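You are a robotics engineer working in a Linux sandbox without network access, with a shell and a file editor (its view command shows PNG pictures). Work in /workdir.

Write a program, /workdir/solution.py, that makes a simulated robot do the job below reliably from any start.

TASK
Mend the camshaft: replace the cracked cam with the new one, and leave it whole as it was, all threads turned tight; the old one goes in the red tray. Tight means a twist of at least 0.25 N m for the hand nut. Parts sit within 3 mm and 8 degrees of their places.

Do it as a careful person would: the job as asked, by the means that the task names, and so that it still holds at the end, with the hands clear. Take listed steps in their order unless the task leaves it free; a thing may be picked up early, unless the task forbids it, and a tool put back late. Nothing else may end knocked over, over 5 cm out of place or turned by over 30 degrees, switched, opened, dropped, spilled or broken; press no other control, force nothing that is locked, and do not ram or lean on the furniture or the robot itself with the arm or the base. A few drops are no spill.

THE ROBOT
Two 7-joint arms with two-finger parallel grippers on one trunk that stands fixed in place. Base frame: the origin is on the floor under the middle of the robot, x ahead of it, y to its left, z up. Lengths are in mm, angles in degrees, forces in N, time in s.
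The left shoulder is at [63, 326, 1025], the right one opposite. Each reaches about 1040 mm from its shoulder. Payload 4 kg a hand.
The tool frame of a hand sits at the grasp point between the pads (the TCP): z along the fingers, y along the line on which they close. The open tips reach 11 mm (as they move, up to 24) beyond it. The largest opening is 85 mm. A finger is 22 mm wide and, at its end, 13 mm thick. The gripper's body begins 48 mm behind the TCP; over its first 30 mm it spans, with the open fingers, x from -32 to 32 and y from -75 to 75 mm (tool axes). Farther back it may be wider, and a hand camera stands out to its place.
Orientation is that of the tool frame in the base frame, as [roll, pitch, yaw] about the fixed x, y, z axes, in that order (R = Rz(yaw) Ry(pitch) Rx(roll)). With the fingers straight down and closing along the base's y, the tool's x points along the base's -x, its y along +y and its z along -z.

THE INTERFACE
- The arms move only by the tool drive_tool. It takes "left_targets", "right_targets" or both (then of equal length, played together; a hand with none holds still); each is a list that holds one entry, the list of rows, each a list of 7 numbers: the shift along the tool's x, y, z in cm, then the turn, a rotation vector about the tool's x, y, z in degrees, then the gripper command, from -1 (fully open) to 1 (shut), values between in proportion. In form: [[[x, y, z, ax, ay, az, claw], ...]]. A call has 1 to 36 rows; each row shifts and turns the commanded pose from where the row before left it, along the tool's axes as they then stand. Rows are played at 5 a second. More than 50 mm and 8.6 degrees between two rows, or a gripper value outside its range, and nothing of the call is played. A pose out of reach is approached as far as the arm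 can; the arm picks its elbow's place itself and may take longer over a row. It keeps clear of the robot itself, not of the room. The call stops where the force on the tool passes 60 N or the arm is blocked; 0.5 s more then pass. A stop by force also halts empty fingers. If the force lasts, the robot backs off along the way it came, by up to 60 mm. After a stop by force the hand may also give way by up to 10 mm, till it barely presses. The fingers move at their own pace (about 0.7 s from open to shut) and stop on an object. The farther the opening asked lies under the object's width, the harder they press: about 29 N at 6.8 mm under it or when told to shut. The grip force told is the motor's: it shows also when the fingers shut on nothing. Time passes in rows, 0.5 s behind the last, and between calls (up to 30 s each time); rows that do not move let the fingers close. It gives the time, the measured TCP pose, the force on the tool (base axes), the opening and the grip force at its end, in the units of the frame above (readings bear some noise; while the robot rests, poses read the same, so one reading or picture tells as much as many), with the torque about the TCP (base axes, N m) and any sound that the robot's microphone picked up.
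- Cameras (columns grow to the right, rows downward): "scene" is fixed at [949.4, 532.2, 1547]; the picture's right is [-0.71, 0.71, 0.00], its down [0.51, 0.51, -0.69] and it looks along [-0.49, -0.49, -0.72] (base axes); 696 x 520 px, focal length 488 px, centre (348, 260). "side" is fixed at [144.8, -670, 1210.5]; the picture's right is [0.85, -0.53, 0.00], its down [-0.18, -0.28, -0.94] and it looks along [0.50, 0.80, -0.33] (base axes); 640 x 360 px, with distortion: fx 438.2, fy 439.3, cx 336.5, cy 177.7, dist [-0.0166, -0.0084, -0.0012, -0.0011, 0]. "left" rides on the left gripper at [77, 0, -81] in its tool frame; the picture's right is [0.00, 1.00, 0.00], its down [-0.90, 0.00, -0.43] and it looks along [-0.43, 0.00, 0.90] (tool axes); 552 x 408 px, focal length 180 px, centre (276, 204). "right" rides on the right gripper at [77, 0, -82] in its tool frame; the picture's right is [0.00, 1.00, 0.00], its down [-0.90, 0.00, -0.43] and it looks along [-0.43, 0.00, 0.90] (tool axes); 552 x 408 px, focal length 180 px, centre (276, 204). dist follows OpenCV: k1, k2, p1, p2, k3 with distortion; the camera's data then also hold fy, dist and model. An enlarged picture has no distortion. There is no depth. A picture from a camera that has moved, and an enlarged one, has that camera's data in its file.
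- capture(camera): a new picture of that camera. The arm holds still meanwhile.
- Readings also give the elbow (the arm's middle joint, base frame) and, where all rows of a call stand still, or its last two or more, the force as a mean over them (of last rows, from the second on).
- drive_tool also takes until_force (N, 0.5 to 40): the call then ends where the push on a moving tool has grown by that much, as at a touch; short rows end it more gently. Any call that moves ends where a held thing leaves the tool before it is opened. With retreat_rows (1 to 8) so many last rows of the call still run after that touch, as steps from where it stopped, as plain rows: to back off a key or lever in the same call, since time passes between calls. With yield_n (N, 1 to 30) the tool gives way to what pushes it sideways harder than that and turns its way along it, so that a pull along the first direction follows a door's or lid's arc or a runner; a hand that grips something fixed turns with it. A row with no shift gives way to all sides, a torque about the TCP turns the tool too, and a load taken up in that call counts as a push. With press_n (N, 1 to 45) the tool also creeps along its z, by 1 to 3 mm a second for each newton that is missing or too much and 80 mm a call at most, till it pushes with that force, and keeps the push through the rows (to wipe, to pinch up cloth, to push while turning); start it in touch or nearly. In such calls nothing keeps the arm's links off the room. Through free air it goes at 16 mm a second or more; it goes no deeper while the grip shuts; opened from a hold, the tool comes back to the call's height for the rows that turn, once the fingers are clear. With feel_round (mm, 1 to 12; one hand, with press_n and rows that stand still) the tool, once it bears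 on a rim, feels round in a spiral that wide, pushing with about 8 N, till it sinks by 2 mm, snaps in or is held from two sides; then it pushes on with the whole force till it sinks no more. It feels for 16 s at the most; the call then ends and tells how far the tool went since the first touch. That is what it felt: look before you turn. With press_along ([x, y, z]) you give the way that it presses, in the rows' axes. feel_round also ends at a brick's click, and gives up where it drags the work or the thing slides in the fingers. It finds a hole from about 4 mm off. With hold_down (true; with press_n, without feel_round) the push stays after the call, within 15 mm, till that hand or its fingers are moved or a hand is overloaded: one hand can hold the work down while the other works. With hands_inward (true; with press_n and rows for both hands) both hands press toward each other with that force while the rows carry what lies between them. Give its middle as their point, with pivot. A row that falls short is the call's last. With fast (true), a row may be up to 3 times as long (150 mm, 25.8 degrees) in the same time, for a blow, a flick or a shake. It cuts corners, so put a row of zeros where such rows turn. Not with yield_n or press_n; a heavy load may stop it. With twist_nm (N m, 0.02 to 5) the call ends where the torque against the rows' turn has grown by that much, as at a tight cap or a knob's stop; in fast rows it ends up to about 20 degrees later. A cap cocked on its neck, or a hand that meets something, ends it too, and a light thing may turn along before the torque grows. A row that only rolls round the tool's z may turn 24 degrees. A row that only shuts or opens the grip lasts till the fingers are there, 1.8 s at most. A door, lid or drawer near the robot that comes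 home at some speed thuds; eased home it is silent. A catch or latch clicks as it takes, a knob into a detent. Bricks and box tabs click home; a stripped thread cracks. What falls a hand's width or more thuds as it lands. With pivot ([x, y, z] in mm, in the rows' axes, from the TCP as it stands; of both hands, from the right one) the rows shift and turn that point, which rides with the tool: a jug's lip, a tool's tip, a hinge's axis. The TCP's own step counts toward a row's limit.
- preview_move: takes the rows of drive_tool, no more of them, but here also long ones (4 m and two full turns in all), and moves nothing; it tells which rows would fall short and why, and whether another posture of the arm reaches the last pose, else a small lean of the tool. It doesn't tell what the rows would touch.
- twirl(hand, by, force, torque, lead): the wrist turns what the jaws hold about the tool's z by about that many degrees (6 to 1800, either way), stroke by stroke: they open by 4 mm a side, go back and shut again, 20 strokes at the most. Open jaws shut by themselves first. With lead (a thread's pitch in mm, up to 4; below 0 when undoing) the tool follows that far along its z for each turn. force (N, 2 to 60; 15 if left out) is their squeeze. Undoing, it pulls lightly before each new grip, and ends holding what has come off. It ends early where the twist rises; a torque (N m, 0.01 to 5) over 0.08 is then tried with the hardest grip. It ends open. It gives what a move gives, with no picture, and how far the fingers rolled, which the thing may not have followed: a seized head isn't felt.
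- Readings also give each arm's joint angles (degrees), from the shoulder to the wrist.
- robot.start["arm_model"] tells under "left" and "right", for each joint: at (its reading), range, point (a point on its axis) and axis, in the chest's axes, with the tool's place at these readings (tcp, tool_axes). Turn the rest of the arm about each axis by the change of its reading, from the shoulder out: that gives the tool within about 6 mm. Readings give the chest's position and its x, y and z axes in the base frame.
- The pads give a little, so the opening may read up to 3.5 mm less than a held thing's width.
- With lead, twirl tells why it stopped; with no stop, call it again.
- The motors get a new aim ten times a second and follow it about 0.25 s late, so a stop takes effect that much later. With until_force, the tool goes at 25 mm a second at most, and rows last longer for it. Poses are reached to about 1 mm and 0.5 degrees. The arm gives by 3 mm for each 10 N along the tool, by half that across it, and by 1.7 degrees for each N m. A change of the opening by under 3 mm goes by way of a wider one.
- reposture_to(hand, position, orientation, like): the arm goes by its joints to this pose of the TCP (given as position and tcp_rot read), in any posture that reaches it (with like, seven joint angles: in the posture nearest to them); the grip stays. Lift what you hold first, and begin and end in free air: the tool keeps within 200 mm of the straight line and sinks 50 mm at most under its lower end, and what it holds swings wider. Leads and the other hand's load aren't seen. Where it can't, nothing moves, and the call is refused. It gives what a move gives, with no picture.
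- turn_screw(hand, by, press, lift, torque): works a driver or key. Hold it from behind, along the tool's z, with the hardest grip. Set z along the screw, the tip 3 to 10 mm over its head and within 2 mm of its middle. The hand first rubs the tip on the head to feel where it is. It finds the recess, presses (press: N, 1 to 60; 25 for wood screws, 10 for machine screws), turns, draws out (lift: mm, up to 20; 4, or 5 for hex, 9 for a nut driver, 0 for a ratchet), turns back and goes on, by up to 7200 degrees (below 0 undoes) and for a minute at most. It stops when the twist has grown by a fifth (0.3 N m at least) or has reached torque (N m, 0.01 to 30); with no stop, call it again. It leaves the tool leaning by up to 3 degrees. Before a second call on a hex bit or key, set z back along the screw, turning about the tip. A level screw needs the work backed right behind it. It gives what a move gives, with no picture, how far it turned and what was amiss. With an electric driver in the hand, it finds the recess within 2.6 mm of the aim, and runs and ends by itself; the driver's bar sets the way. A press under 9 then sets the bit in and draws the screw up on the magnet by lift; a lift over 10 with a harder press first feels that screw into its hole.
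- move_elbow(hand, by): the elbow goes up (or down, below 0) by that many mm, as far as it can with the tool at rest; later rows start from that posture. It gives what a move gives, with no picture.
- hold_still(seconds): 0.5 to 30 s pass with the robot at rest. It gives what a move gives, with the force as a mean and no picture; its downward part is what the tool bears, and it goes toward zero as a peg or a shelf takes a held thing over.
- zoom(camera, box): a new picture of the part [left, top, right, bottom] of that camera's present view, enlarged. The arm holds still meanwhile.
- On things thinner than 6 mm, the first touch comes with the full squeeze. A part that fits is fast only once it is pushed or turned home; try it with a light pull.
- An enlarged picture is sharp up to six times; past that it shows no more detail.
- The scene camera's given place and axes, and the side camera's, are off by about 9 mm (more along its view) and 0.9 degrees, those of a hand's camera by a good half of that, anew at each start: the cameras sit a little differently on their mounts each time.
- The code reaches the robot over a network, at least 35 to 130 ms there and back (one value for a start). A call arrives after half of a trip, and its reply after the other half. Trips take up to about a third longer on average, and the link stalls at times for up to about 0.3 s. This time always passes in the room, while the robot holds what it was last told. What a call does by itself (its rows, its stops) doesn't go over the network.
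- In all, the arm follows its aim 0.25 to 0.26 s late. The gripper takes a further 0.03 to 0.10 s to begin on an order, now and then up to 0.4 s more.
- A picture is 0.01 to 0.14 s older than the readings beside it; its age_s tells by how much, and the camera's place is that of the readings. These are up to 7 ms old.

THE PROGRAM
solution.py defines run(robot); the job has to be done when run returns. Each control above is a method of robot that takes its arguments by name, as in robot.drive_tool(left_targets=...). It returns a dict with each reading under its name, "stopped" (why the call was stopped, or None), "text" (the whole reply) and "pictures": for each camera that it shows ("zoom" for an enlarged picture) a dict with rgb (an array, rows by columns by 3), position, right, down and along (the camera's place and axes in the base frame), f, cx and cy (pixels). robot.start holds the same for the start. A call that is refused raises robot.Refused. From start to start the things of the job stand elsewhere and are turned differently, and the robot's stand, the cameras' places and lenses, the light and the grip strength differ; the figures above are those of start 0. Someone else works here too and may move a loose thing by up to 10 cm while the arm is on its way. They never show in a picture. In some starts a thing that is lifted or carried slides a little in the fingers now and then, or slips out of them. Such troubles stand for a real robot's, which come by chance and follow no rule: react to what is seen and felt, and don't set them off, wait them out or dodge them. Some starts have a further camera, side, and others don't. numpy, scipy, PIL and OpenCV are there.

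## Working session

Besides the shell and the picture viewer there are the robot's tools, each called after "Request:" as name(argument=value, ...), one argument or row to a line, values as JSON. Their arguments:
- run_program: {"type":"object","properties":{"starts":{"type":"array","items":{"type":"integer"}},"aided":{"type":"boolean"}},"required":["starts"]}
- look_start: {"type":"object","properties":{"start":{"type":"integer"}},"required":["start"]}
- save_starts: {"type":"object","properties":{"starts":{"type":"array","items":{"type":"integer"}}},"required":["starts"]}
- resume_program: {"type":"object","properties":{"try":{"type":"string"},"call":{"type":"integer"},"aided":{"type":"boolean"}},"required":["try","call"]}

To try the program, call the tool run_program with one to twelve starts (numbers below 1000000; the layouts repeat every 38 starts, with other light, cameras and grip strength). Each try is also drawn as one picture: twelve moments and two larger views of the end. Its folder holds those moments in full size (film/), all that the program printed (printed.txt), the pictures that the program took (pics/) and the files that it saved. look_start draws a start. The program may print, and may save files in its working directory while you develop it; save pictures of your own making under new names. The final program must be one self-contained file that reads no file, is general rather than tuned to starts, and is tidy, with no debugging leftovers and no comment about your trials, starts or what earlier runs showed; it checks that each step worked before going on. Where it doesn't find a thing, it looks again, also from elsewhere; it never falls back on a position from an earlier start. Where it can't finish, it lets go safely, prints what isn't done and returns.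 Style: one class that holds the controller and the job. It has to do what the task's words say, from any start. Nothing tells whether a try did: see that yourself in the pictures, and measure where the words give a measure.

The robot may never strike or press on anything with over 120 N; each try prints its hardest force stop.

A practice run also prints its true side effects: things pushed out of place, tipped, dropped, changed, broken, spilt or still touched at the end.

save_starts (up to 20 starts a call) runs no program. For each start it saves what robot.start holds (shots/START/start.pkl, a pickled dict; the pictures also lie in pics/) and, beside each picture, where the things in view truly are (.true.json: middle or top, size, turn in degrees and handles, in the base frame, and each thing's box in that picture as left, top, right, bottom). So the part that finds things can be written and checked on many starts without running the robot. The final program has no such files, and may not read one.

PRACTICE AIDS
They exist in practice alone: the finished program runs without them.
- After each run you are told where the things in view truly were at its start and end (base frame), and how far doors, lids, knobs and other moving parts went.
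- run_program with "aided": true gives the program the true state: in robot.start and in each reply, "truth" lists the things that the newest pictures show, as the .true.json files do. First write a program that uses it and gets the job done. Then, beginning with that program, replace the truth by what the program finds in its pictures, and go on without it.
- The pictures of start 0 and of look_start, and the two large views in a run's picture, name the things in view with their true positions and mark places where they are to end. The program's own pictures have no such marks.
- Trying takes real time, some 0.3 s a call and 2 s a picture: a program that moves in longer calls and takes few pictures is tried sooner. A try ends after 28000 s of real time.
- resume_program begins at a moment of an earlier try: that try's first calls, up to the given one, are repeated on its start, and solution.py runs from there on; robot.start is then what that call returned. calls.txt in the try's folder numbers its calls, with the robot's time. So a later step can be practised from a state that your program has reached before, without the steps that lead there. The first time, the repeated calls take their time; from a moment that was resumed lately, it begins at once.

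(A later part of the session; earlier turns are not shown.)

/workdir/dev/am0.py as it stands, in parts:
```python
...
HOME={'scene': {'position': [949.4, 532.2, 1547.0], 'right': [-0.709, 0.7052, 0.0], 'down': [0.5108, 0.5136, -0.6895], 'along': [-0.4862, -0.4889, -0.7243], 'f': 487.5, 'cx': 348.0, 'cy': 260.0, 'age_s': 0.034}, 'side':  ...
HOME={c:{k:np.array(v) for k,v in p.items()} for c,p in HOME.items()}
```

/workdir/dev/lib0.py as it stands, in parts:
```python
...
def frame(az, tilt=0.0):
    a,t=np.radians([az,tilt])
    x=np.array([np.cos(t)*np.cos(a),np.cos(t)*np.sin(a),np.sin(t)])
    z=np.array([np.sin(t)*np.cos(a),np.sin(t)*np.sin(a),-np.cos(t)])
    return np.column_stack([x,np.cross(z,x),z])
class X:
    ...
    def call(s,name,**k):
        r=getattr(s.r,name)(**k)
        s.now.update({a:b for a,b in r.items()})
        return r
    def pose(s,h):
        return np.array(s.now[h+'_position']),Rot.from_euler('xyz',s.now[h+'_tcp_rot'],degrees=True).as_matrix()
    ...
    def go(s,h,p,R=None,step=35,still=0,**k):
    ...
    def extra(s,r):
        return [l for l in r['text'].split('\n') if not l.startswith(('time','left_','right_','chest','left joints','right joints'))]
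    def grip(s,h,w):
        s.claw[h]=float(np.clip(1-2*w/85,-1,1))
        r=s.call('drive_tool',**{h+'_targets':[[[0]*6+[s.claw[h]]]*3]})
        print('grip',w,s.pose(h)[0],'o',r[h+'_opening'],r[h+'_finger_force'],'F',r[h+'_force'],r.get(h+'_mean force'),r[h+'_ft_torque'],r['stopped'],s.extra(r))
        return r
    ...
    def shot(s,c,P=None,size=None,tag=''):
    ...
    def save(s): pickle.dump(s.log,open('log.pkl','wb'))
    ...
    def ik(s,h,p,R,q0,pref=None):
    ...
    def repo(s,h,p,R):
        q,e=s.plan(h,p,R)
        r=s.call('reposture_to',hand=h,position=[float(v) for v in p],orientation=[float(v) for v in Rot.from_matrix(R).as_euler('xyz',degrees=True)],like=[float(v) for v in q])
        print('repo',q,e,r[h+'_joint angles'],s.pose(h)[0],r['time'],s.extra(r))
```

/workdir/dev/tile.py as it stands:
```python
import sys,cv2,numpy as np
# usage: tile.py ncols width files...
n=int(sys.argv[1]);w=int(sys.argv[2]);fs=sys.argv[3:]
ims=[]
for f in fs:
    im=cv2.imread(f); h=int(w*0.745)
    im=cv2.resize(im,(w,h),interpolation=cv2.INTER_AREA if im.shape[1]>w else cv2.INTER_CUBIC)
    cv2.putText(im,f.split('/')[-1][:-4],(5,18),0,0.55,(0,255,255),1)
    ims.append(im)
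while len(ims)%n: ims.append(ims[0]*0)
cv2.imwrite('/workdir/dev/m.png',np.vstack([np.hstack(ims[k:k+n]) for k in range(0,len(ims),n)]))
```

View /workdir/dev/m.png

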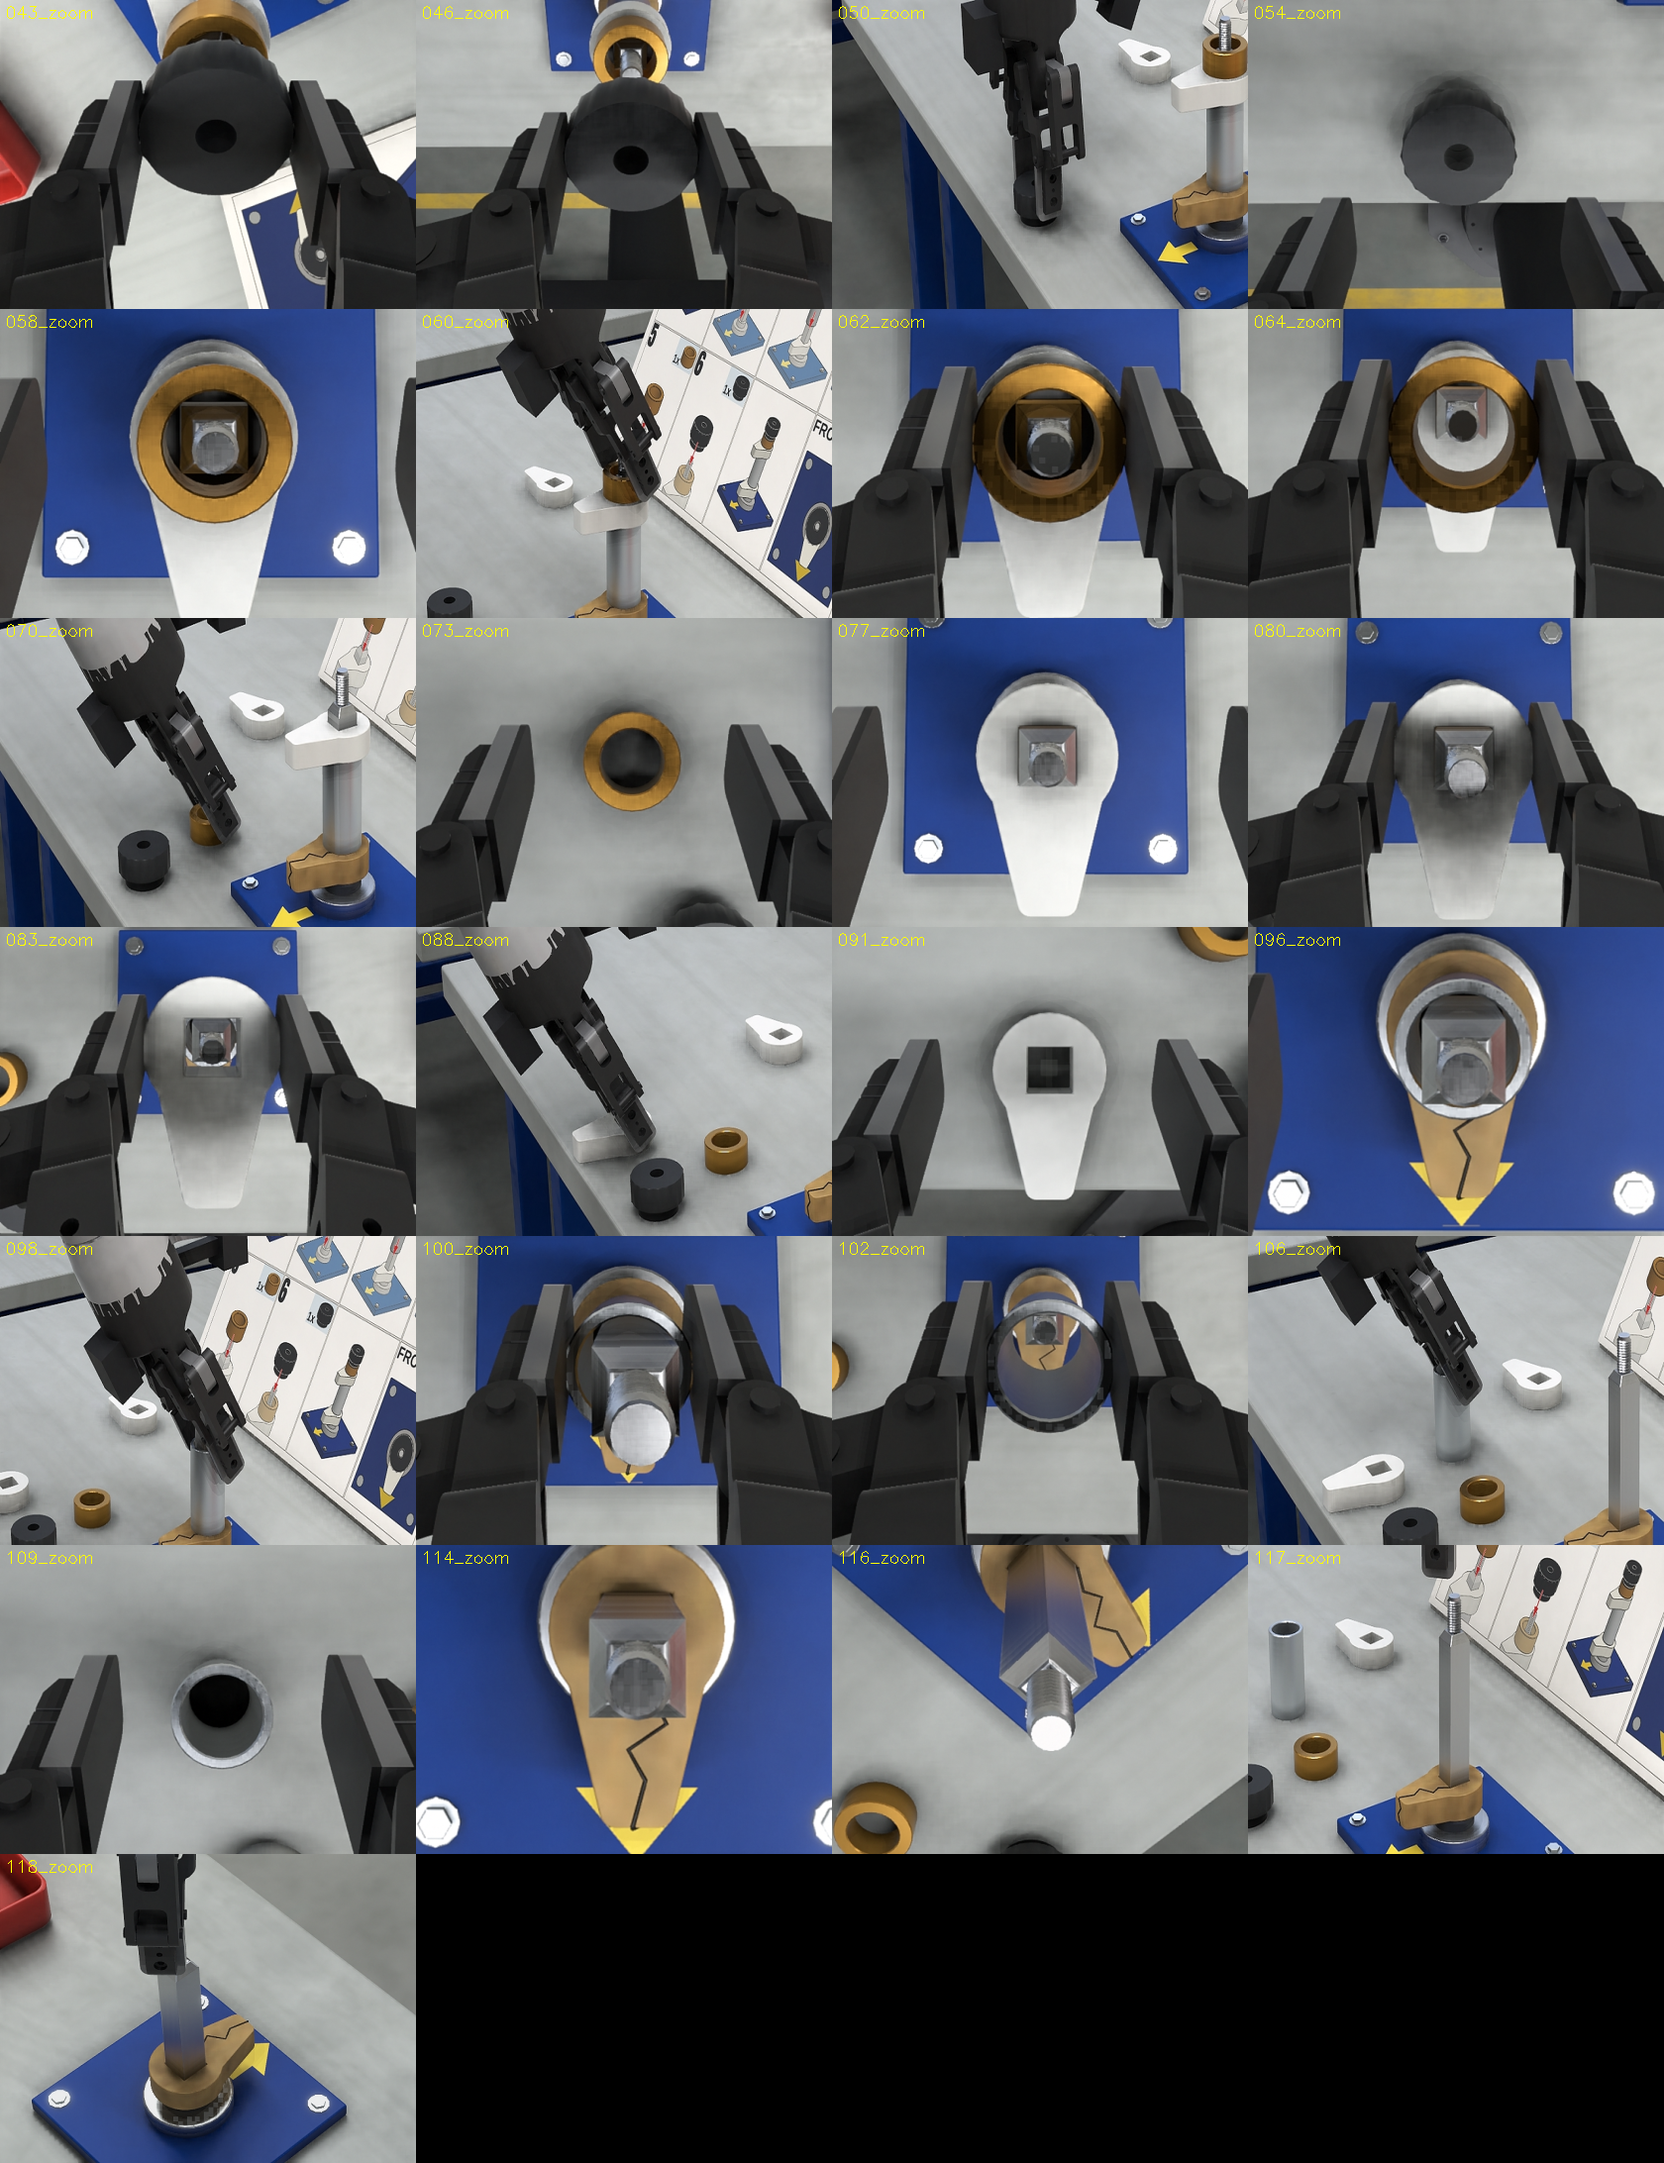

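```bash
cd /workdir; tail -3 runs/006_start0/calls.txt; cat > dev/e3.py <<'E'
def corner(R,w):
    return R@np.array([-11.,0,21]) if R[2,0]>0.01 else R@np.array([0,0,21.])
def run(robot):
    x=X(robot); x.home=HOME; h='left'
    S=np.array([585,50,0.])
    x.call('hold_still',seconds=0.5)
    x.go(h,[480,330,1050],frame(0))
    def dr(rows,tag,**k):
        p,R=x.pose(h)
        r=x.call('drive_tool',**{h+'_targets':[[list(v)+[x.claw[h]] for v in rows]]},**k)
        print(tag,r['time'],r[h+'_position'],r[h+'_tcp_rot'])
    def hs(t):
        r=x.call('hold_still',seconds=t); print('  hold',r['time'],r[h+'_position'],r[h+'_tcp_rot'])
    Z=[0]*6
    hs(.5);hs(.5);hs(1)
    dr([Z],'zero');dr([Z]*3,'zero')
    for k in range(4):
        dr([[0.05,0,0,0,0,0]],'x+.5');hs(.5)
    for k in range(3):
        dr([[0,0,0.5,0,0,0]]*4,'z 20');hs(.5);hs(.5)
    for k in range(3):
        dr([[0,0,-2,0,0,0]],'z -20');hs(.5)
    h='right'
    R=frame(0,60); c=corner(R,42)
    p=S+[0,0,950]-c
    q,e=x.ik(h,p,R,[47,45,0,110,-60,-55,10]); print(q,e)
    r=x.call('reposture_to',hand=h,position=[float(v) for v in p+[-40,0,40]],orientation=[float(v) for v in Rot.from_matrix(R).as_euler('xyz',degrees=True)],like=[float(v) for v in q])
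    print(r['time'],r[h+'_joint angles'],x.extra(r))
    x.go(h,p,R,still=3)
    x.shot(h,S+[0,0,830],170,'shaft')
    x.grip(h,62)
    x.go(h,S+[-10,0,830]-c,R,still=3)
    print(x.now[h+'_joint angles'])
    x.shot(h,S+[0,0,786],90,'cracked')
    x.go(h,S+[0,0,773]-c,R,still=3,step=10,until_force=8)
    print(x.now[h+'_joint angles'])
    x.shot('side',S+[-50,0,830],250)
    x.shot('scene',S+[-50,0,830],250)
    x.grip(h,0)
    x.shot(h,S+[0,0,786],90,'cracked held')
    for z in(800,830,860,905):
        x.go(h,S+[0,0,z]-c,R,still=2,step=6,until_force=15)
    print(x.now[h+'_joint angles'])
    x.shot(h,S+[0,0,918],90,'cracked held')
    for z in(875,860,830,800,772):
        x.go(h,S+[0,0,z]-c,R,still=2,step=4,until_force=10)
    x.shot(h,S+[0,0,786],90,'cracked held')
    x.save()
E
cat dev/lib0.py dev/am0.py dev/e3.py > solution.py
```

```text
100 358.9 s zoom
101 359.1 s zoom
102 359.2 s zoom
```

Request:
resume_program(
  try="006_start0",
  call=99,
)

```text
start 0: the program ran to its end; ended at 432 s after 52 calls; force stops 0; side effects: cam cracked is still touched; picture: runs/007_start0/film.png
truly, at the start (base frame, mm): cam middle [663.0, 342.0, 748.0], turned -168.0 degrees; spacer tube middle [585.0, 50.0, 816.0], turned -90.0 degrees; cam middle [573.0, 50.0, 854.0], turned -90.0 degrees; bearing bush middle [585.0, 50.0, 870.0], turned -90.0 degrees; hand nut middle [585.0, 50.0, 890.0], turned -90.0 degrees; cracked cam middle [573.0, 50.0, 778.0], turned -90.0 degrees; worn tray top [600.0, -203.0, 744.0], turned -96.0 degrees
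truly, at the end (base frame, mm): cam middle [663.0, 342.0, 748.0], turned -168.0 degrees; spacer tube middle [559.0, 288.0, 770.0], turned -89.0 degrees; cam middle [470.0, 269.0, 748.0], turned -90.0 degrees; bearing bush middle [543.0, 200.0, 748.0], turned -90.0 degrees; hand nut middle [471.0, 170.0, 752.0], turned -90.0 degrees; cracked cam middle [573.0, 50.0, 778.0], turned -90.0 degrees; worn tray top [600.0, -203.0, 744.0], turned -96.0 degrees; red tray middle [600.0, -203.0, 757.0], turned -96.0 degrees; camshaft leaflet middle [855.0, 176.0, 873.0], turned -91.0 degrees
.9, 330.1, 1010.2] [-179.9, 0.0, -0.2]
z -20 387.1 [482.7, 329.9, 1030.6] [-179.9, -0.1, -0.2]
  hold 388.2 [482.8, 330.1, 1030.2] [-179.9, 0.0, -0.2]
z -20 389.0 [482.0, 329.4, 1051.0] [-179.9, -0.1, -0.2]
  hold 390.1 [481.8, 329.4, 1050.5] [-179.9, 0.0, -0.2]
[ 46.65  37.51 -15.67 103.15 -83.18 -55.26  49.05] 3.1923609817740065e-13
398.6 [50.3, 31.6, -16.4, 104.9, -89.9, -57.8, 53.5] []
go right [572.31  50.   970.03] err [-0.11  0.3   1.07] [ 0.35 -0.   -0.09] F [-0.3, -0.1, -0.5] [0.28, -0.03, -0.11] [0.05, -0.01, -0.02] o 85.2  []
grip 62 [572.2  50.3 971.2] o 62.3 0.1 F [-0.9, -0.2, 0.3] [0.13, 0.11, -0.08] [-0.01, -0.03, -0.01] None []
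go right [562.31  50.   850.03] err [-0.81  1.2   0.57] [-0.25  0.2  -0.03] F [-0.4, -0.4, -0.3] [0.2, -0.02, -0.31] [-0.01, 0.01, 0.01] o 62.3  []
[50.2, 51.2, -12.2, 106.1, -71.5, -58.4, 29.6]
go right [572.31  50.   793.03] err [ 0.39 -1.9  -1.73] [ 0.1  -0.2  -0.13] F [-0.5, -0.3, 0.3] [0.22, 0.26, 0.01] [-0.02, -0.01, 0.02] o 62.3  []
[50.1, 59.2, -10.3, 104.4, -65.2, -59.5, 21.8]
grip 0 [572.2  49.8 792. ] o 41.5 29.1 F [-0.4, 2.5, 0.9] [-0.08, 1.89, -0.02] [0.04, 0.0, 0.05] None []
go right [572.31  50.   820.03] err [-0.31 -0.2  -0.73] [0.05 0.1  0.29] F [0.2, 4.0, -2.0] [0.34, 3.73, -1.44] [0.06, 0.02, 0.03] o 41.5  []
go right [572.31  50.   850.03] err [ 0.29 -0.2  -1.73] [-0.3   0.1  -0.12] F [-3.7, 1.9, -1.8] [-2.98, 1.66, -1.81] [0.1, 0.04, -0.02] o 41.5  []
go right [572.31  50.   880.03] err [0.29 0.   1.77] [-0.25 -0.1  -0.13] F [-1.6, 2.9, -1.4] [-0.77, 2.48, -1.35] [0.04, 0.01, 0.05] o 41.5  []
go right [572.31  50.   925.03] err [ 0.89 -1.6  -0.03] [ 0.1  -0.1  -0.23] F [-0.2, 0.0, -1.3] [0.06, -0.12, -0.48] [-0.02, -0.01, -0.05] o 41.5  []
[48.0, 42.4, -13.6, 104.8, -78.0, -55.6, 40.8]
go right [572.31  50.   895.03] err [-1.01  0.   -0.13] [ 0.05 -0.1   0.19] F [0.0, 0.6, -0.6] [0.13, 0.29, -0.44] [-0.02, 0.02, -0.02] o 41.5  []
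go right [572.31  50.   880.03] err [ 0.39 -0.1   0.67] [ 0.05 -0.   -0.21] F [-0.9, 1.3, 0.0] [-1.32, 0.77, 0.15] [0.0, 0.02, 0.03] o 41.5  []
go right [572.31  50.   850.03] err [0.49 0.   0.47] [-0.05  0.1   0.21] F [-2.9, -0.3, 0.6] [-3.04, 0.16, 0.61] [0.0, 0.03, -0.02] o 41.5  []
go right [572.31  50.   820.03] err [ 0.39  0.2  -0.33] [-0.05  0.1  -0.29] F [-3.4, 0.7, 0.0] [-2.96, -0.41, 0.19] [0.01, 0.04, 0.04] o 41.5  []
go right [572.31  50.   792.03] err [0.39 0.   0.07] [-0.05  0.1   0.21] F [0.7, 0.6, -0.2] [-0.46, 0.04, -0.36] [-0.01, 0.02, 0.02] o 41.5  []
```

```bash
cd /workdir; cut -c1-120 runs/007_start0/printed.txt | head -33; python3 dev/tile.py 4 420 runs/007_start0/pics/*_zoom.png
```

```text
go left [ 480.  330. 1050.] err [-0.1  0.   1.1] [-0.1 -0.1 -0.1] F [-1.0, 0.6, -0.2] None [-0.03, -0.05, 0.01] o 85.1  
  hold 361.3 [479.8, 329.6, 1050.9] [-179.9, 0.0, -0.2]
  hold 362.4 [479.8, 329.6, 1050.9] [-179.9, 0.0, -0.2]
  hold 364.0 [479.8, 329.6, 1050.9] [-179.9, 0.0, -0.2]
zero 364.8 [479.8, 329.6, 1050.9] [-179.9, 0.0, -0.2]
zero 366.0 [479.8, 329.6, 1050.9] [-179.9, 0.0, -0.2]
x+.5 366.8 [481.2, 329.5, 1050.3] [-179.9, 0.0, -0.2]
  hold 367.9 [480.7, 329.4, 1050.1] [-179.9, 0.0, -0.2]
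x+.5 368.7 [480.7, 329.4, 1050.0] [-179.9, 0.0, -0.2]
  hold 369.8 [480.7, 329.4, 1050.0] [-179.9, 0.0, -0.2]
x+.5 370.6 [481.5, 330.2, 1050.0] [-179.9, 0.0, -0.2]
  hold 371.6 [481.4, 330.1, 1050.0] [-179.9, 0.0, -0.2]
x+.5 372.4 [482.2, 329.5, 1050.1] [-179.9, 0.0, -0.2]
  hold 373.5 [482.1, 329.5, 1050.1] [-179.9, 0.0, -0.2]
z 20 374.9 [482.7, 329.1, 1031.0] [-179.9, 0.0, -0.2]
  hold 376.0 [482.7, 329.1, 1031.4] [-179.9, 0.0, -0.2]
  hold 377.1 [482.7, 329.1, 1031.3] [-179.9, 0.0, -0.2]
z 20 378.5 [482.1, 329.8, 1011.2] [-179.9, 0.0, -0.2]
  hold 379.6 [481.9, 329.8, 1011.3] [-179.9, 0.0, -0.2]
  hold 380.7 [481.9, 329.8, 1011.3] [-179.9, 0.0, -0.2]
z 20 382.1 [482.5, 329.1, 990.1] [-179.9, 0.0, -0.2]
  hold 383.2 [482.5, 329.1, 990.4] [-179.9, 0.0, -0.2]
  hold 384.4 [482.5, 329.1, 990.4] [-179.9, 0.0, -0.2]
z -20 385.2 [483.1, 330.1, 1010.7] [-179.9, -0.1, -0.2]
  hold 386.3 [482.9, 330.1, 1010.2] [-179.9, 0.0, -0.2]
z -20 387.1 [482.7, 329.9, 1030.6] [-179.9, -0.1, -0.2]
  hold 388.2 [482.8, 330.1, 1030.2] [-179.9, 0.0, -0.2]
z -20 389.0 [482.0, 329.4, 1051.0] [-179.9, -0.1, -0.2]
  hold 390.1 [481.8, 329.4, 1050.5] [-179.9, 0.0, -0.2]
[ 46.65  37.51 -15.67 103.15 -83.18 -55.26  49.05] 3.1923609817740065e-13
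398.6 [50.3, 31.6, -16.4, 104.9, -89.9, -57.8, 53.5] []
go right [572.31  50.   970.03] err [-0.11  0.3   1.07] [ 0.35 -0.   -0.09] F [-0.3, -0.1, -0.5] [0.28, -0.03, -0.11] [0
grip 62 [572.2  50.3 971.2] o 62.3 0.1 F [-0.9, -0.2, 0.3] [0.13, 0.11, -0.08] [-0.01, -0.03, -0.01] None []
```

View /workdir/dev/m.png

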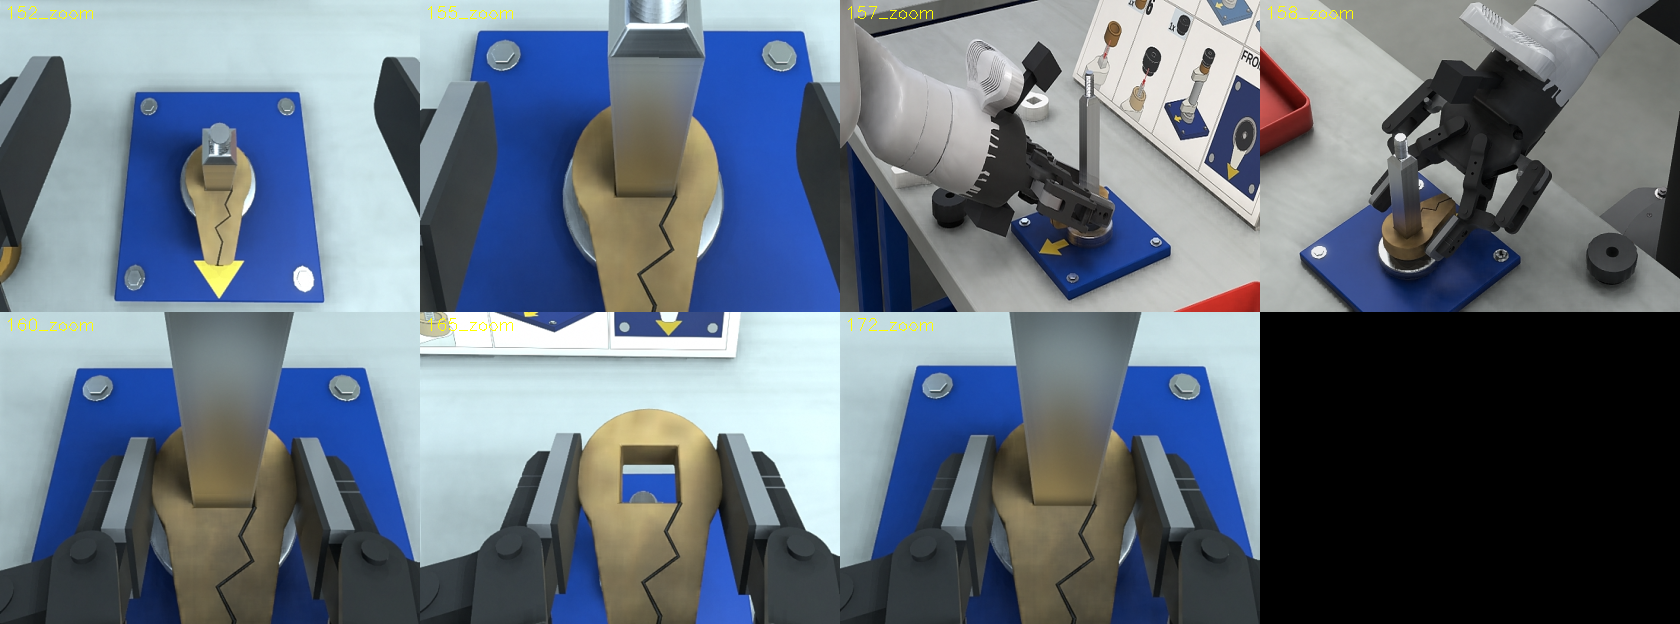

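```bash
cd /workdir; cat > dev/t2.py <<'E'
import pickle,numpy as np,cv2
from scipy.spatial.transform import Rotation as Rot
from scipy.optimize import least_squares
from scipy import ndimage as ndi
np.set_printoptions(precision=2,suppress=True,linewidth=150)
L=pickle.load(open('runs/005_start0/log.pkl','rb'))+pickle.load(open('runs/006_start0/log.pkl','rb'))
def camera(pic,d):
    R=np.column_stack([pic['right'],pic['down'],pic['along']])
    u,_,v=np.linalg.svd(R); R=u@v
    return pic['position']+R@d[:3], R@Rot.from_rotvec(np.radians(d[3:6])).as_matrix()
def proj(pic,P,d):
    c,R=camera(pic,d); q=(np.atleast_2d(P)-c)@R
    return q[:,:2]/q[:,2:]*pic['f']*(1+d[6]/100)+[pic['cx'],pic['cy']]
obs=[]
for e in L:
    if e['cam']!='left': continue
    pic=e['pic']; im=pic['rgb'].astype(float)
    blue=(im[...,2]>1.35*im[...,0]+8)&(im[...,2]>1.2*im[...,1])
    holes=ndi.binary_fill_holes(blue)&~blue
    lab,n=ndi.label(ndi.binary_opening(ndi.binary_fill_holes(holes),iterations=2))
    for k,(sx,sy) in enumerate([(1,1),(1,-1),(-1,-1),(-1,1)]):
        u=proj(pic,[585+48*sx,50+48*sy,751],np.zeros(7))[0]
        for i in range(1,n+1):
            m=lab==i; c=np.array(ndi.center_of_mass(m))[::-1]
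            dist=(np.array([585+48*sx,50+48*sy,751])-pic['position'])@pic['along']
            r=np.sqrt(m.sum()/np.pi)*dist/pic['f']
            if np.linalg.norm(c-u)*dist/pic['f']<12 and 4<r<8: obs.append((pic,k,c+.5,r,e['tag']))
print(len(obs),np.median([o[3] for o in obs]))
def res(v):
    return np.concatenate([(proj(p,[v[7+2*k],v[8+2*k],v[15]],v[:7])[0]-c)*250/p['f'] for p,k,c,r,t in obs])
v0=np.r_[np.zeros(7),633,98,633,2,537,2,537,98,751]
s=least_squares(res,v0,loss='soft_l1',f_scale=.2)
print(s.x, np.sqrt(np.mean(s.fun**2)))
print(np.sqrt(np.diag(np.linalg.inv(s.jac.T@s.jac)))*0.1)
for o,r in zip(obs,s.fun.reshape(-1,2)): print(o[4],o[1],r,round(o[3],1),end=' | ')
np.save('dev/cal0.npy',s.x[:7])
E
python3 dev/t2.py
```

```text
33 6.445064110998644
[ -2.18   4.78  -1.35   0.01  -0.01  -0.04   0.5  636.51 103.6  636.67  -1.92 531.18  -2.2  530.99 103.33 752.12] 0.08583664323098252
[0.29 0.23 1.   0.04 0.05 0.02 0.37 0.11 0.1  0.1  0.08 0.09 0.09 0.09 0.1  0.3 ]
plate 0 [-0.1   0.05] 6.3 | plate 1 [-0.04  0.05] 6.4 | plate 2 [-0.    0.09] 6.9 | plate 3 [0.03 0.09] 6.7 | plate 0 [-0.06 -0.01] 6.9 | plate 1 [0.01 0.01] 6.9 | plate 2 [ 0.06 -0.03] 6.8 | plate 3 [ 0.08 -0.03] 6.4 | plate 0 [ 0.16 -0.09] 6.2 | plate 1 [0.11 0.1 ] 6.7 | plate 2 [ 0.09 -0.09] 6.8 | plate 1 [-0.13  0.22] 6.3 | plate 1 [-0.02 -0.05] 6.3 | plate 3 [-0.04  0.06] 6.8 | plate 0 [-0.06 -0.06] 6.4 | plate 1 [-0.07  0.07] 6.4 | plate 2 [-0.02  0.02] 6.8 | nut 2 [-0.06 -0.06] 6.2 | nut 3 [-0.01 -0.05] 6.0 | nut 2 [-0.17 -0.01] 6.2 | nut 3 [-0.15 -0.03] 6.0 | nut held 2 [0.   0.02] 6.5 | nut held 3 [0.04 0.11] 6.3 | bush on 2 [ 0.2  -0.04] 6.7 | bush on 3 [ 0.2  -0.06] 6.6 | cam on 2 [-0.04 -0.06] 6.8 | cam on 3 [-0.08 -0.08] 6.6 | cam held 0 [0.05 0.06] 6.3 | cam held 1 [0.14 0.06] 6.4 | cam held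 0 [ 0.01 -0.12] 6.3 | cam held 1 [ 0.09 -0.15] 6.4 | spacer on 2 [-0.05  0.03] 6.7 | spacer on 3 [-0.13  0.03] 6.5 | 
```

```bash
cd /workdir; cat > dev/t3.py <<'E'
exec(open('dev/t2.py').read().split('obs=[]')[0])
d=np.load('dev/cal0.npy')
def ortho(pic,c,z,half,res):
    g=np.arange(-half,half,res); X,Y=np.meshgrid(g,-g)
    P=np.stack([X+c[0],Y+c[1],0*X+z],-1).reshape(-1,3)
    u=(proj(pic,P,d)-.5).reshape(len(g),len(g),2).astype(np.float32)
    im=cv2.remap(pic['rgb'][...,::-1],u[...,0],u[...,1],cv2.INTER_CUBIC).copy()
    st=10
    for k in range(-int(half//st)*st,int(half)+1,st):
        i=int(round((k+half)/res))
        for j in range(0,len(g),8):
            if i<len(g): im[i,j]=(0,0,255); im[j,i]=(0,0,255)
    return im
for i,e in enumerate(L): print(i,e['cam'],e['tag'],end='; ')
T={e['tag']:e['pic'] for e in L if e['cam']=='left'}
C=[583.85,50.7]
a=ortho(T['cam on'],[C[0]-10,C[1]],862,40,0.1)
b=ortho(L[0]['pic'],C,750,80,0.2)
c=ortho(T['bush on'],C,878,20,0.1); e=ortho(T['spacer on'],C,846,20,.1); f=ortho(L[0]['pic'],C,902,25,.125); g=ortho(T['spacer on'],C,866,20,.1)
cv2.imwrite('dev/m.png',np.vstack([np.hstack([a,b]),np.hstack([c,e,f,g])]))
E
python3 dev/t3.py
```

```text
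0 left plate; 1 left plate; 2 side ; 3 left plate; 4 left plate; 5 left plate; 6 left plate; 7 left nut; 8 side ; 9 left nut; 10 side ; 11 side ; 12 side ; 13 side ; 14 left nut held; 15 left nut held; 16 side ; 17 left nut parked; 18 left bush on; 19 side ; 20 left bush held; 21 left bush held; 22 side ; 23 left bush parked; 24 left cam on; 25 left cam held; 26 left cam held; 27 side ; 28 left cam parked; 29 left spacer on; 30 side ; 31 left spacer held; 32 left spacer held; 33 side ; 34 left spacer parked; 35 left shaft; 36 left shaft; 37 side ; 38 scene ; 
```

View /workdir/dev/m.png

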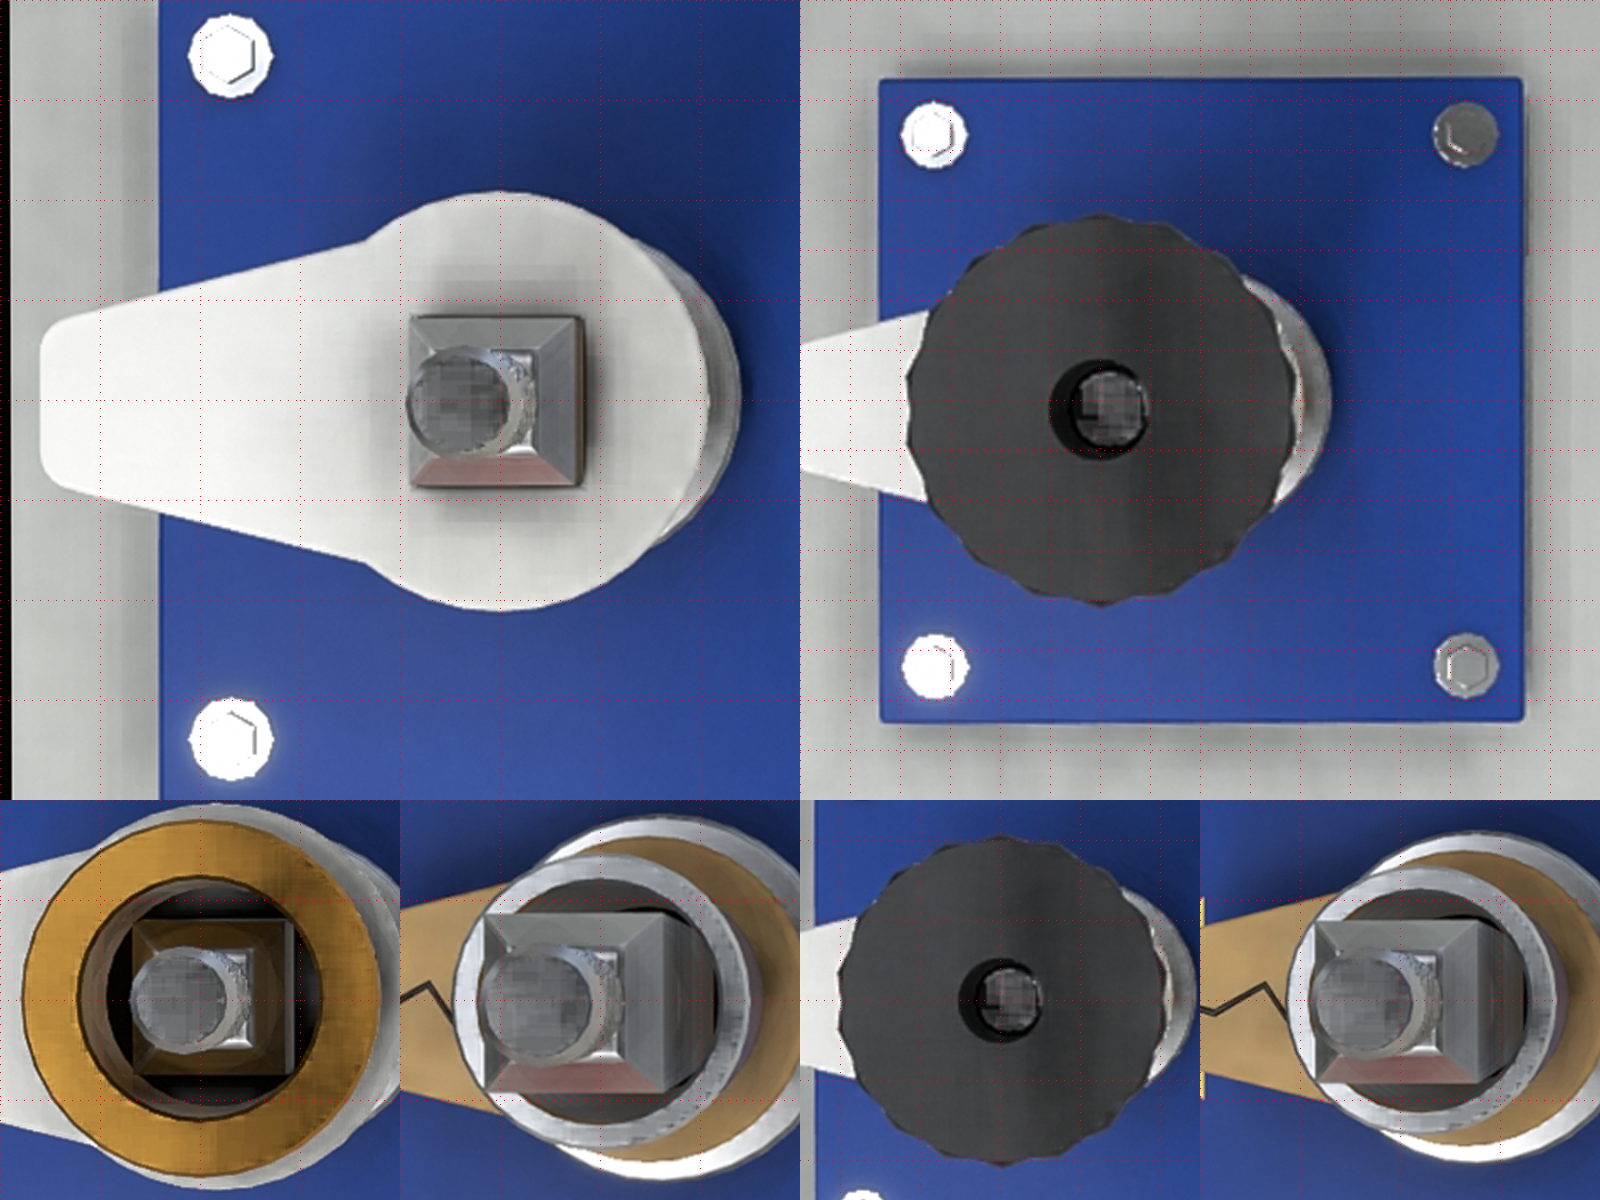

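```bash
cd /workdir; cat > dev/e4.py <<'E'
def run(robot):
    x=X(robot); x.home=HOME; h='left'
    x.call('hold_still',seconds=0.5)
    # left hand shown in profile to the right hand's camera and the side camera
    x.go('right',[300,-330,1250],frame(180))
    P=np.array([430,-30,1000.])
    x.repo(h,[480,200,1050],frame(0))
    d=P-HOME['side']['position']; az=np.degrees(np.arctan2(d[1],d[0]))
    x.go(h,P,frame(az-90),still=3)
    x.shot('side',P+[0,0,90],270)
    x.grip(h,42)
    x.shot('side',P+[0,0,90],270)
    x.go(h,P,frame(az),still=3)
    x.shot('side',P+[0,0,90],270)
    x.grip(h,62)
    x.shot('side',P+[0,0,90],270)
    x.save()
E
cat dev/lib0.py dev/am0.py dev/e4.py > solution.py
```

```text
(no output)
```

Request:
run_program(
  starts=[0],
)

```text
start 0: the program ran to its end; ended at 22 s after 11 calls; force stops 0; side effects: none; picture: runs/008_start0/film.png
truly, at the start (base frame, mm): cam middle [663.0, 342.0, 748.0], turned -168.0 degrees; spacer tube middle [585.0, 50.0, 816.0], turned -90.0 degrees; cam middle [573.0, 50.0, 854.0], turned -90.0 degrees; bearing bush middle [585.0, 50.0, 870.0], turned -90.0 degrees; hand nut middle [585.0, 50.0, 890.0], turned -90.0 degrees; cracked cam middle [573.0, 50.0, 778.0], turned -90.0 degrees; worn tray top [600.0, -203.0, 744.0], turned -96.0 degrees
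truly, at the end (base frame, mm): cam middle [663.0, 342.0, 748.0], turned -168.0 degrees; spacer tube middle [585.0, 50.0, 816.0], turned -90.0 degrees; cam middle [573.0, 50.0, 854.0], turned -90.0 degrees; bearing bush middle [585.0, 50.0, 870.0], turned -90.0 degrees; hand nut middle [585.0, 50.0, 890.0], turned -90.0 degrees; cracked cam middle [573.0, 50.0, 778.0], turned -90.0 degrees; worn tray top [600.0, -203.0, 744.0], turned -96.0 degrees; red tray middle [600.0, -203.0, 757.0], turned -96.0 degrees
go right [ 300. -330. 1250.] err [-0.2 -0.5 -2.6] [ 0.1 -0.1  0. ] F [0.0, -0.1, -0.8] None [0.06, 0.01, -0.01] o 85.2  []
repo [ 14.85  18.39  -3.06  83.55   0.99  78.09 -17.95] 1.294469887628875e-13 [15.9, 18.5, -1.5, 83.3, 0.5, 78.5, -17.5] [ 480.1  200.3 1050.3] 11.8 []
go left [ 430.  -30. 1000.] err [ 1.  -0.9 -0.6] [ 0.05 -0.13  0.12] F [0.9, 0.6, -0.2] [-0.05, -0.42, 0.04] [0.03, -0.05, 0.03] o 85.1  []
grip 42 [430.9 -30.9 999.6] o 41.6 0.1 F [-0.1, 0.7, -0.2] [-0.03, 0.15, 0.04] [0.04, 0.03, 0.0] None []
go left [ 430.  -30. 1000.] err [-1.3  0.4  0.2] [-0.12 -0.27  0.02] F [0.1, 0.2, 0.1] [-0.22, -0.18, 0.17] [0.0, 0.0, 0.02] o 41.6  []
grip 62 [ 428.7  -29.6 1000.1] o 62.0 0.1 F [0.5, -0.4, 1.1] [-0.08, 0.11, 0.02] [-0.03, -0.01, -0.04] None []
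```

```bash
cd /workdir; cat > dev/t4.py <<'E'
import pickle,numpy as np,cv2
from scipy.spatial.transform import Rotation as Rot
L=pickle.load(open('runs/008_start0/log.pkl','rb'))
ims=[]
for i,e in enumerate(L):
    pic=e['pic']; p=np.array(e['now']['left_position']); R=Rot.from_euler('xyz',e['now']['left_tcp_rot'],degrees=True).as_matrix()
    res=.4; a=np.arange(-110,130,res) if i<2 else np.arange(-100,100,res); z=np.arange(-210,40,res); A,Z=np.meshgrid(a,z)
    loc=np.stack([A,0*A,Z],-1) if i<2 else np.stack([0*A,A,Z],-1)
    d=loc@R.T+p-pic['position']
    u=pic['f']*(d@pic['right'])/(d@pic['along'])+pic['cx']; v=pic['f']*(d@pic['down'])/(d@pic['along'])+pic['cy']
    im=cv2.remap(pic['rgb'][...,::-1],u.astype(np.float32),v.astype(np.float32),cv2.INTER_CUBIC)
    im=(255*(im/255.)**.6).astype(np.uint8)
    for k in range(-200,131,20):
        j=int((k-a[0])/res); 
        if 0<=j<len(a): im[::4,j]=(0,0,255) if k else (0,255,0); cv2.putText(im,str(k),(j-10,12),0,.35,(255,0,0))
        j=int((k-z[0])/res)
        if 0<=j<len(z): im[j,::4]=(0,0,255) if k else (0,255,0); cv2.putText(im,str(k),(0,j),0,.35,(255,0,0))
    ims.append(im)
cv2.imwrite('dev/m.png',np.hstack([ims[1],ims[2],ims[3]]))
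E
python3 dev/t4.py
```

```text
(no output)
```

View /workdir/dev/m.png

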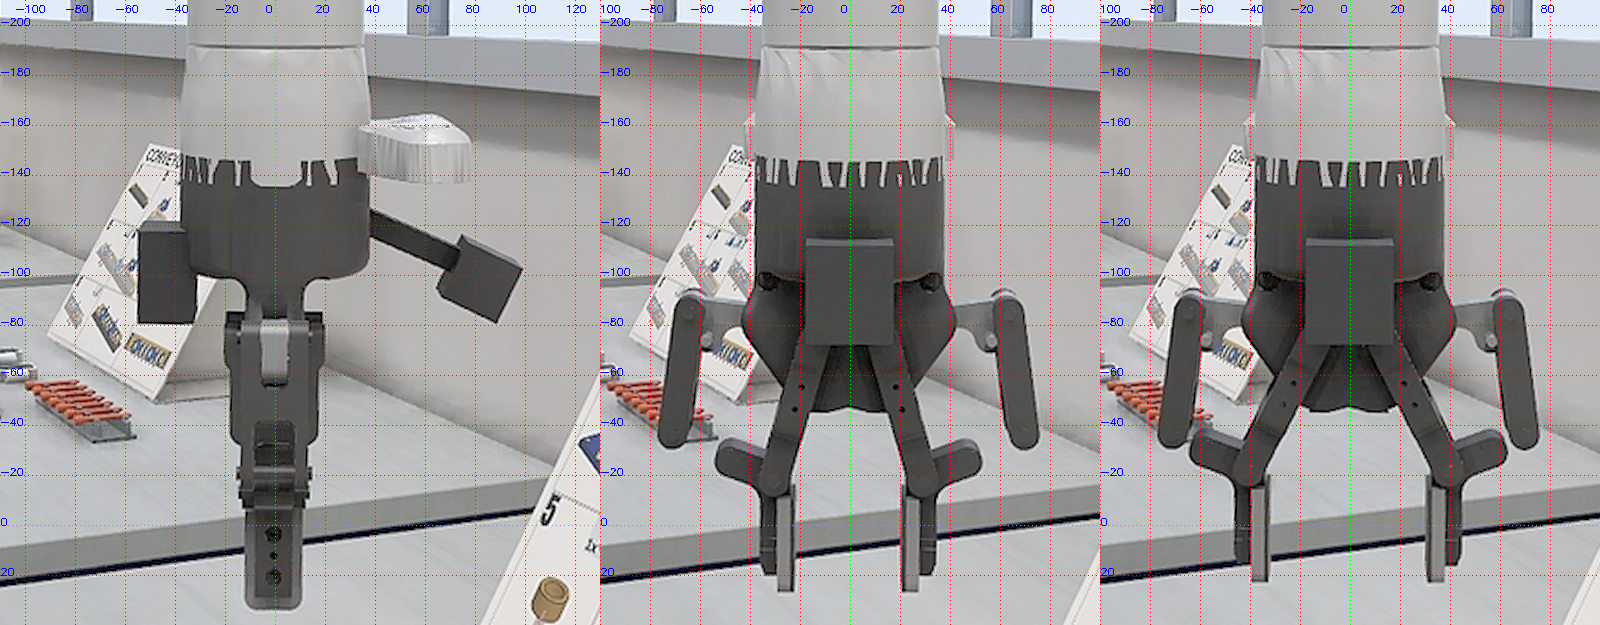

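```bash
cd /workdir; python3 - <<'E'
import pickle,numpy as np,cv2
ims=[]
for i,c in [(1,'left'),(2,'left'),(3,'left'),(4,'left'),(6,'right'),(10,'left'),(13,'left'),(14,'left'),(20,'right'),(30,'left'),(32,'right'),(35,'left')]:
    s=pickle.load(open(f'shots/{i}/start.pkl','rb'))
    im=s['pictures'][c]['rgb'][60:330,76:476,::-1].copy(); cv2.putText(im,str(i),(5,25),0,0.8,(0,255,255),2); ims.append(im)
cv2.imwrite('dev/m.png',np.vstack([np.hstack(ims[k:k+4]) for k in range(0,12,4)]))
for i in range(38):
    s=pickle.load(open(f'shots/{i}/start.pkl','rb')); print(i,s['pictures']['side']['position'].round(),end=' ')
E
```

```text
0 [ 145. -670. 1210.] 1 [ 180.  736. 1140.] 2 [   53. -1149.  1194.] 3 [ 343.  627. 1224.] 4 [  84.  911. 1144.] 5 [ 244.  698. 1282.] 6 [  38. -733. 1179.] 7 [ 489. -767. 1258.] 8 [ 328.  766. 1214.] 9 [-186.  731. 1218.] 10 [-228.  323. 1110.] 11 [  71.  548. 1259.] 12 [ -67. -661. 1300.] 13 [ 181. -894. 1169.] 14 [ 593. -832. 1416.] 15 [ 134. -692. 1254.] 16 [-173.  298. 1153.] 17 [ 188.  667. 1185.] 18 [ 113. -725. 1283.] 19 [  59.  563. 1291.] 20 [ 400. 1431. 1643.] 21 [ 514.  631. 1280.] 22 [ -152. -1474.  1364.] 23 [ 307. -764. 1101.] 24 [ -12. -640. 1265.] 25 [ 349.  806. 1111.] 26 [ 193. -725. 1175.] 27 [ 236. 1006. 1430.] 28 [ 178.  685. 1210.] 29 [ -46.  747. 1187.] 30 [-209.  944. 1130.] 31 [ 212.  683. 1284.] 32 [ 341. -817. 1151.] 33 [ -45. -783. 1175.] 34 [ 200. -819. 1172.] 35 [ 228. -775. 1244.] 36 [ -53. -704. 1122.] 37 [ 176. -783. 1188.] 
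```

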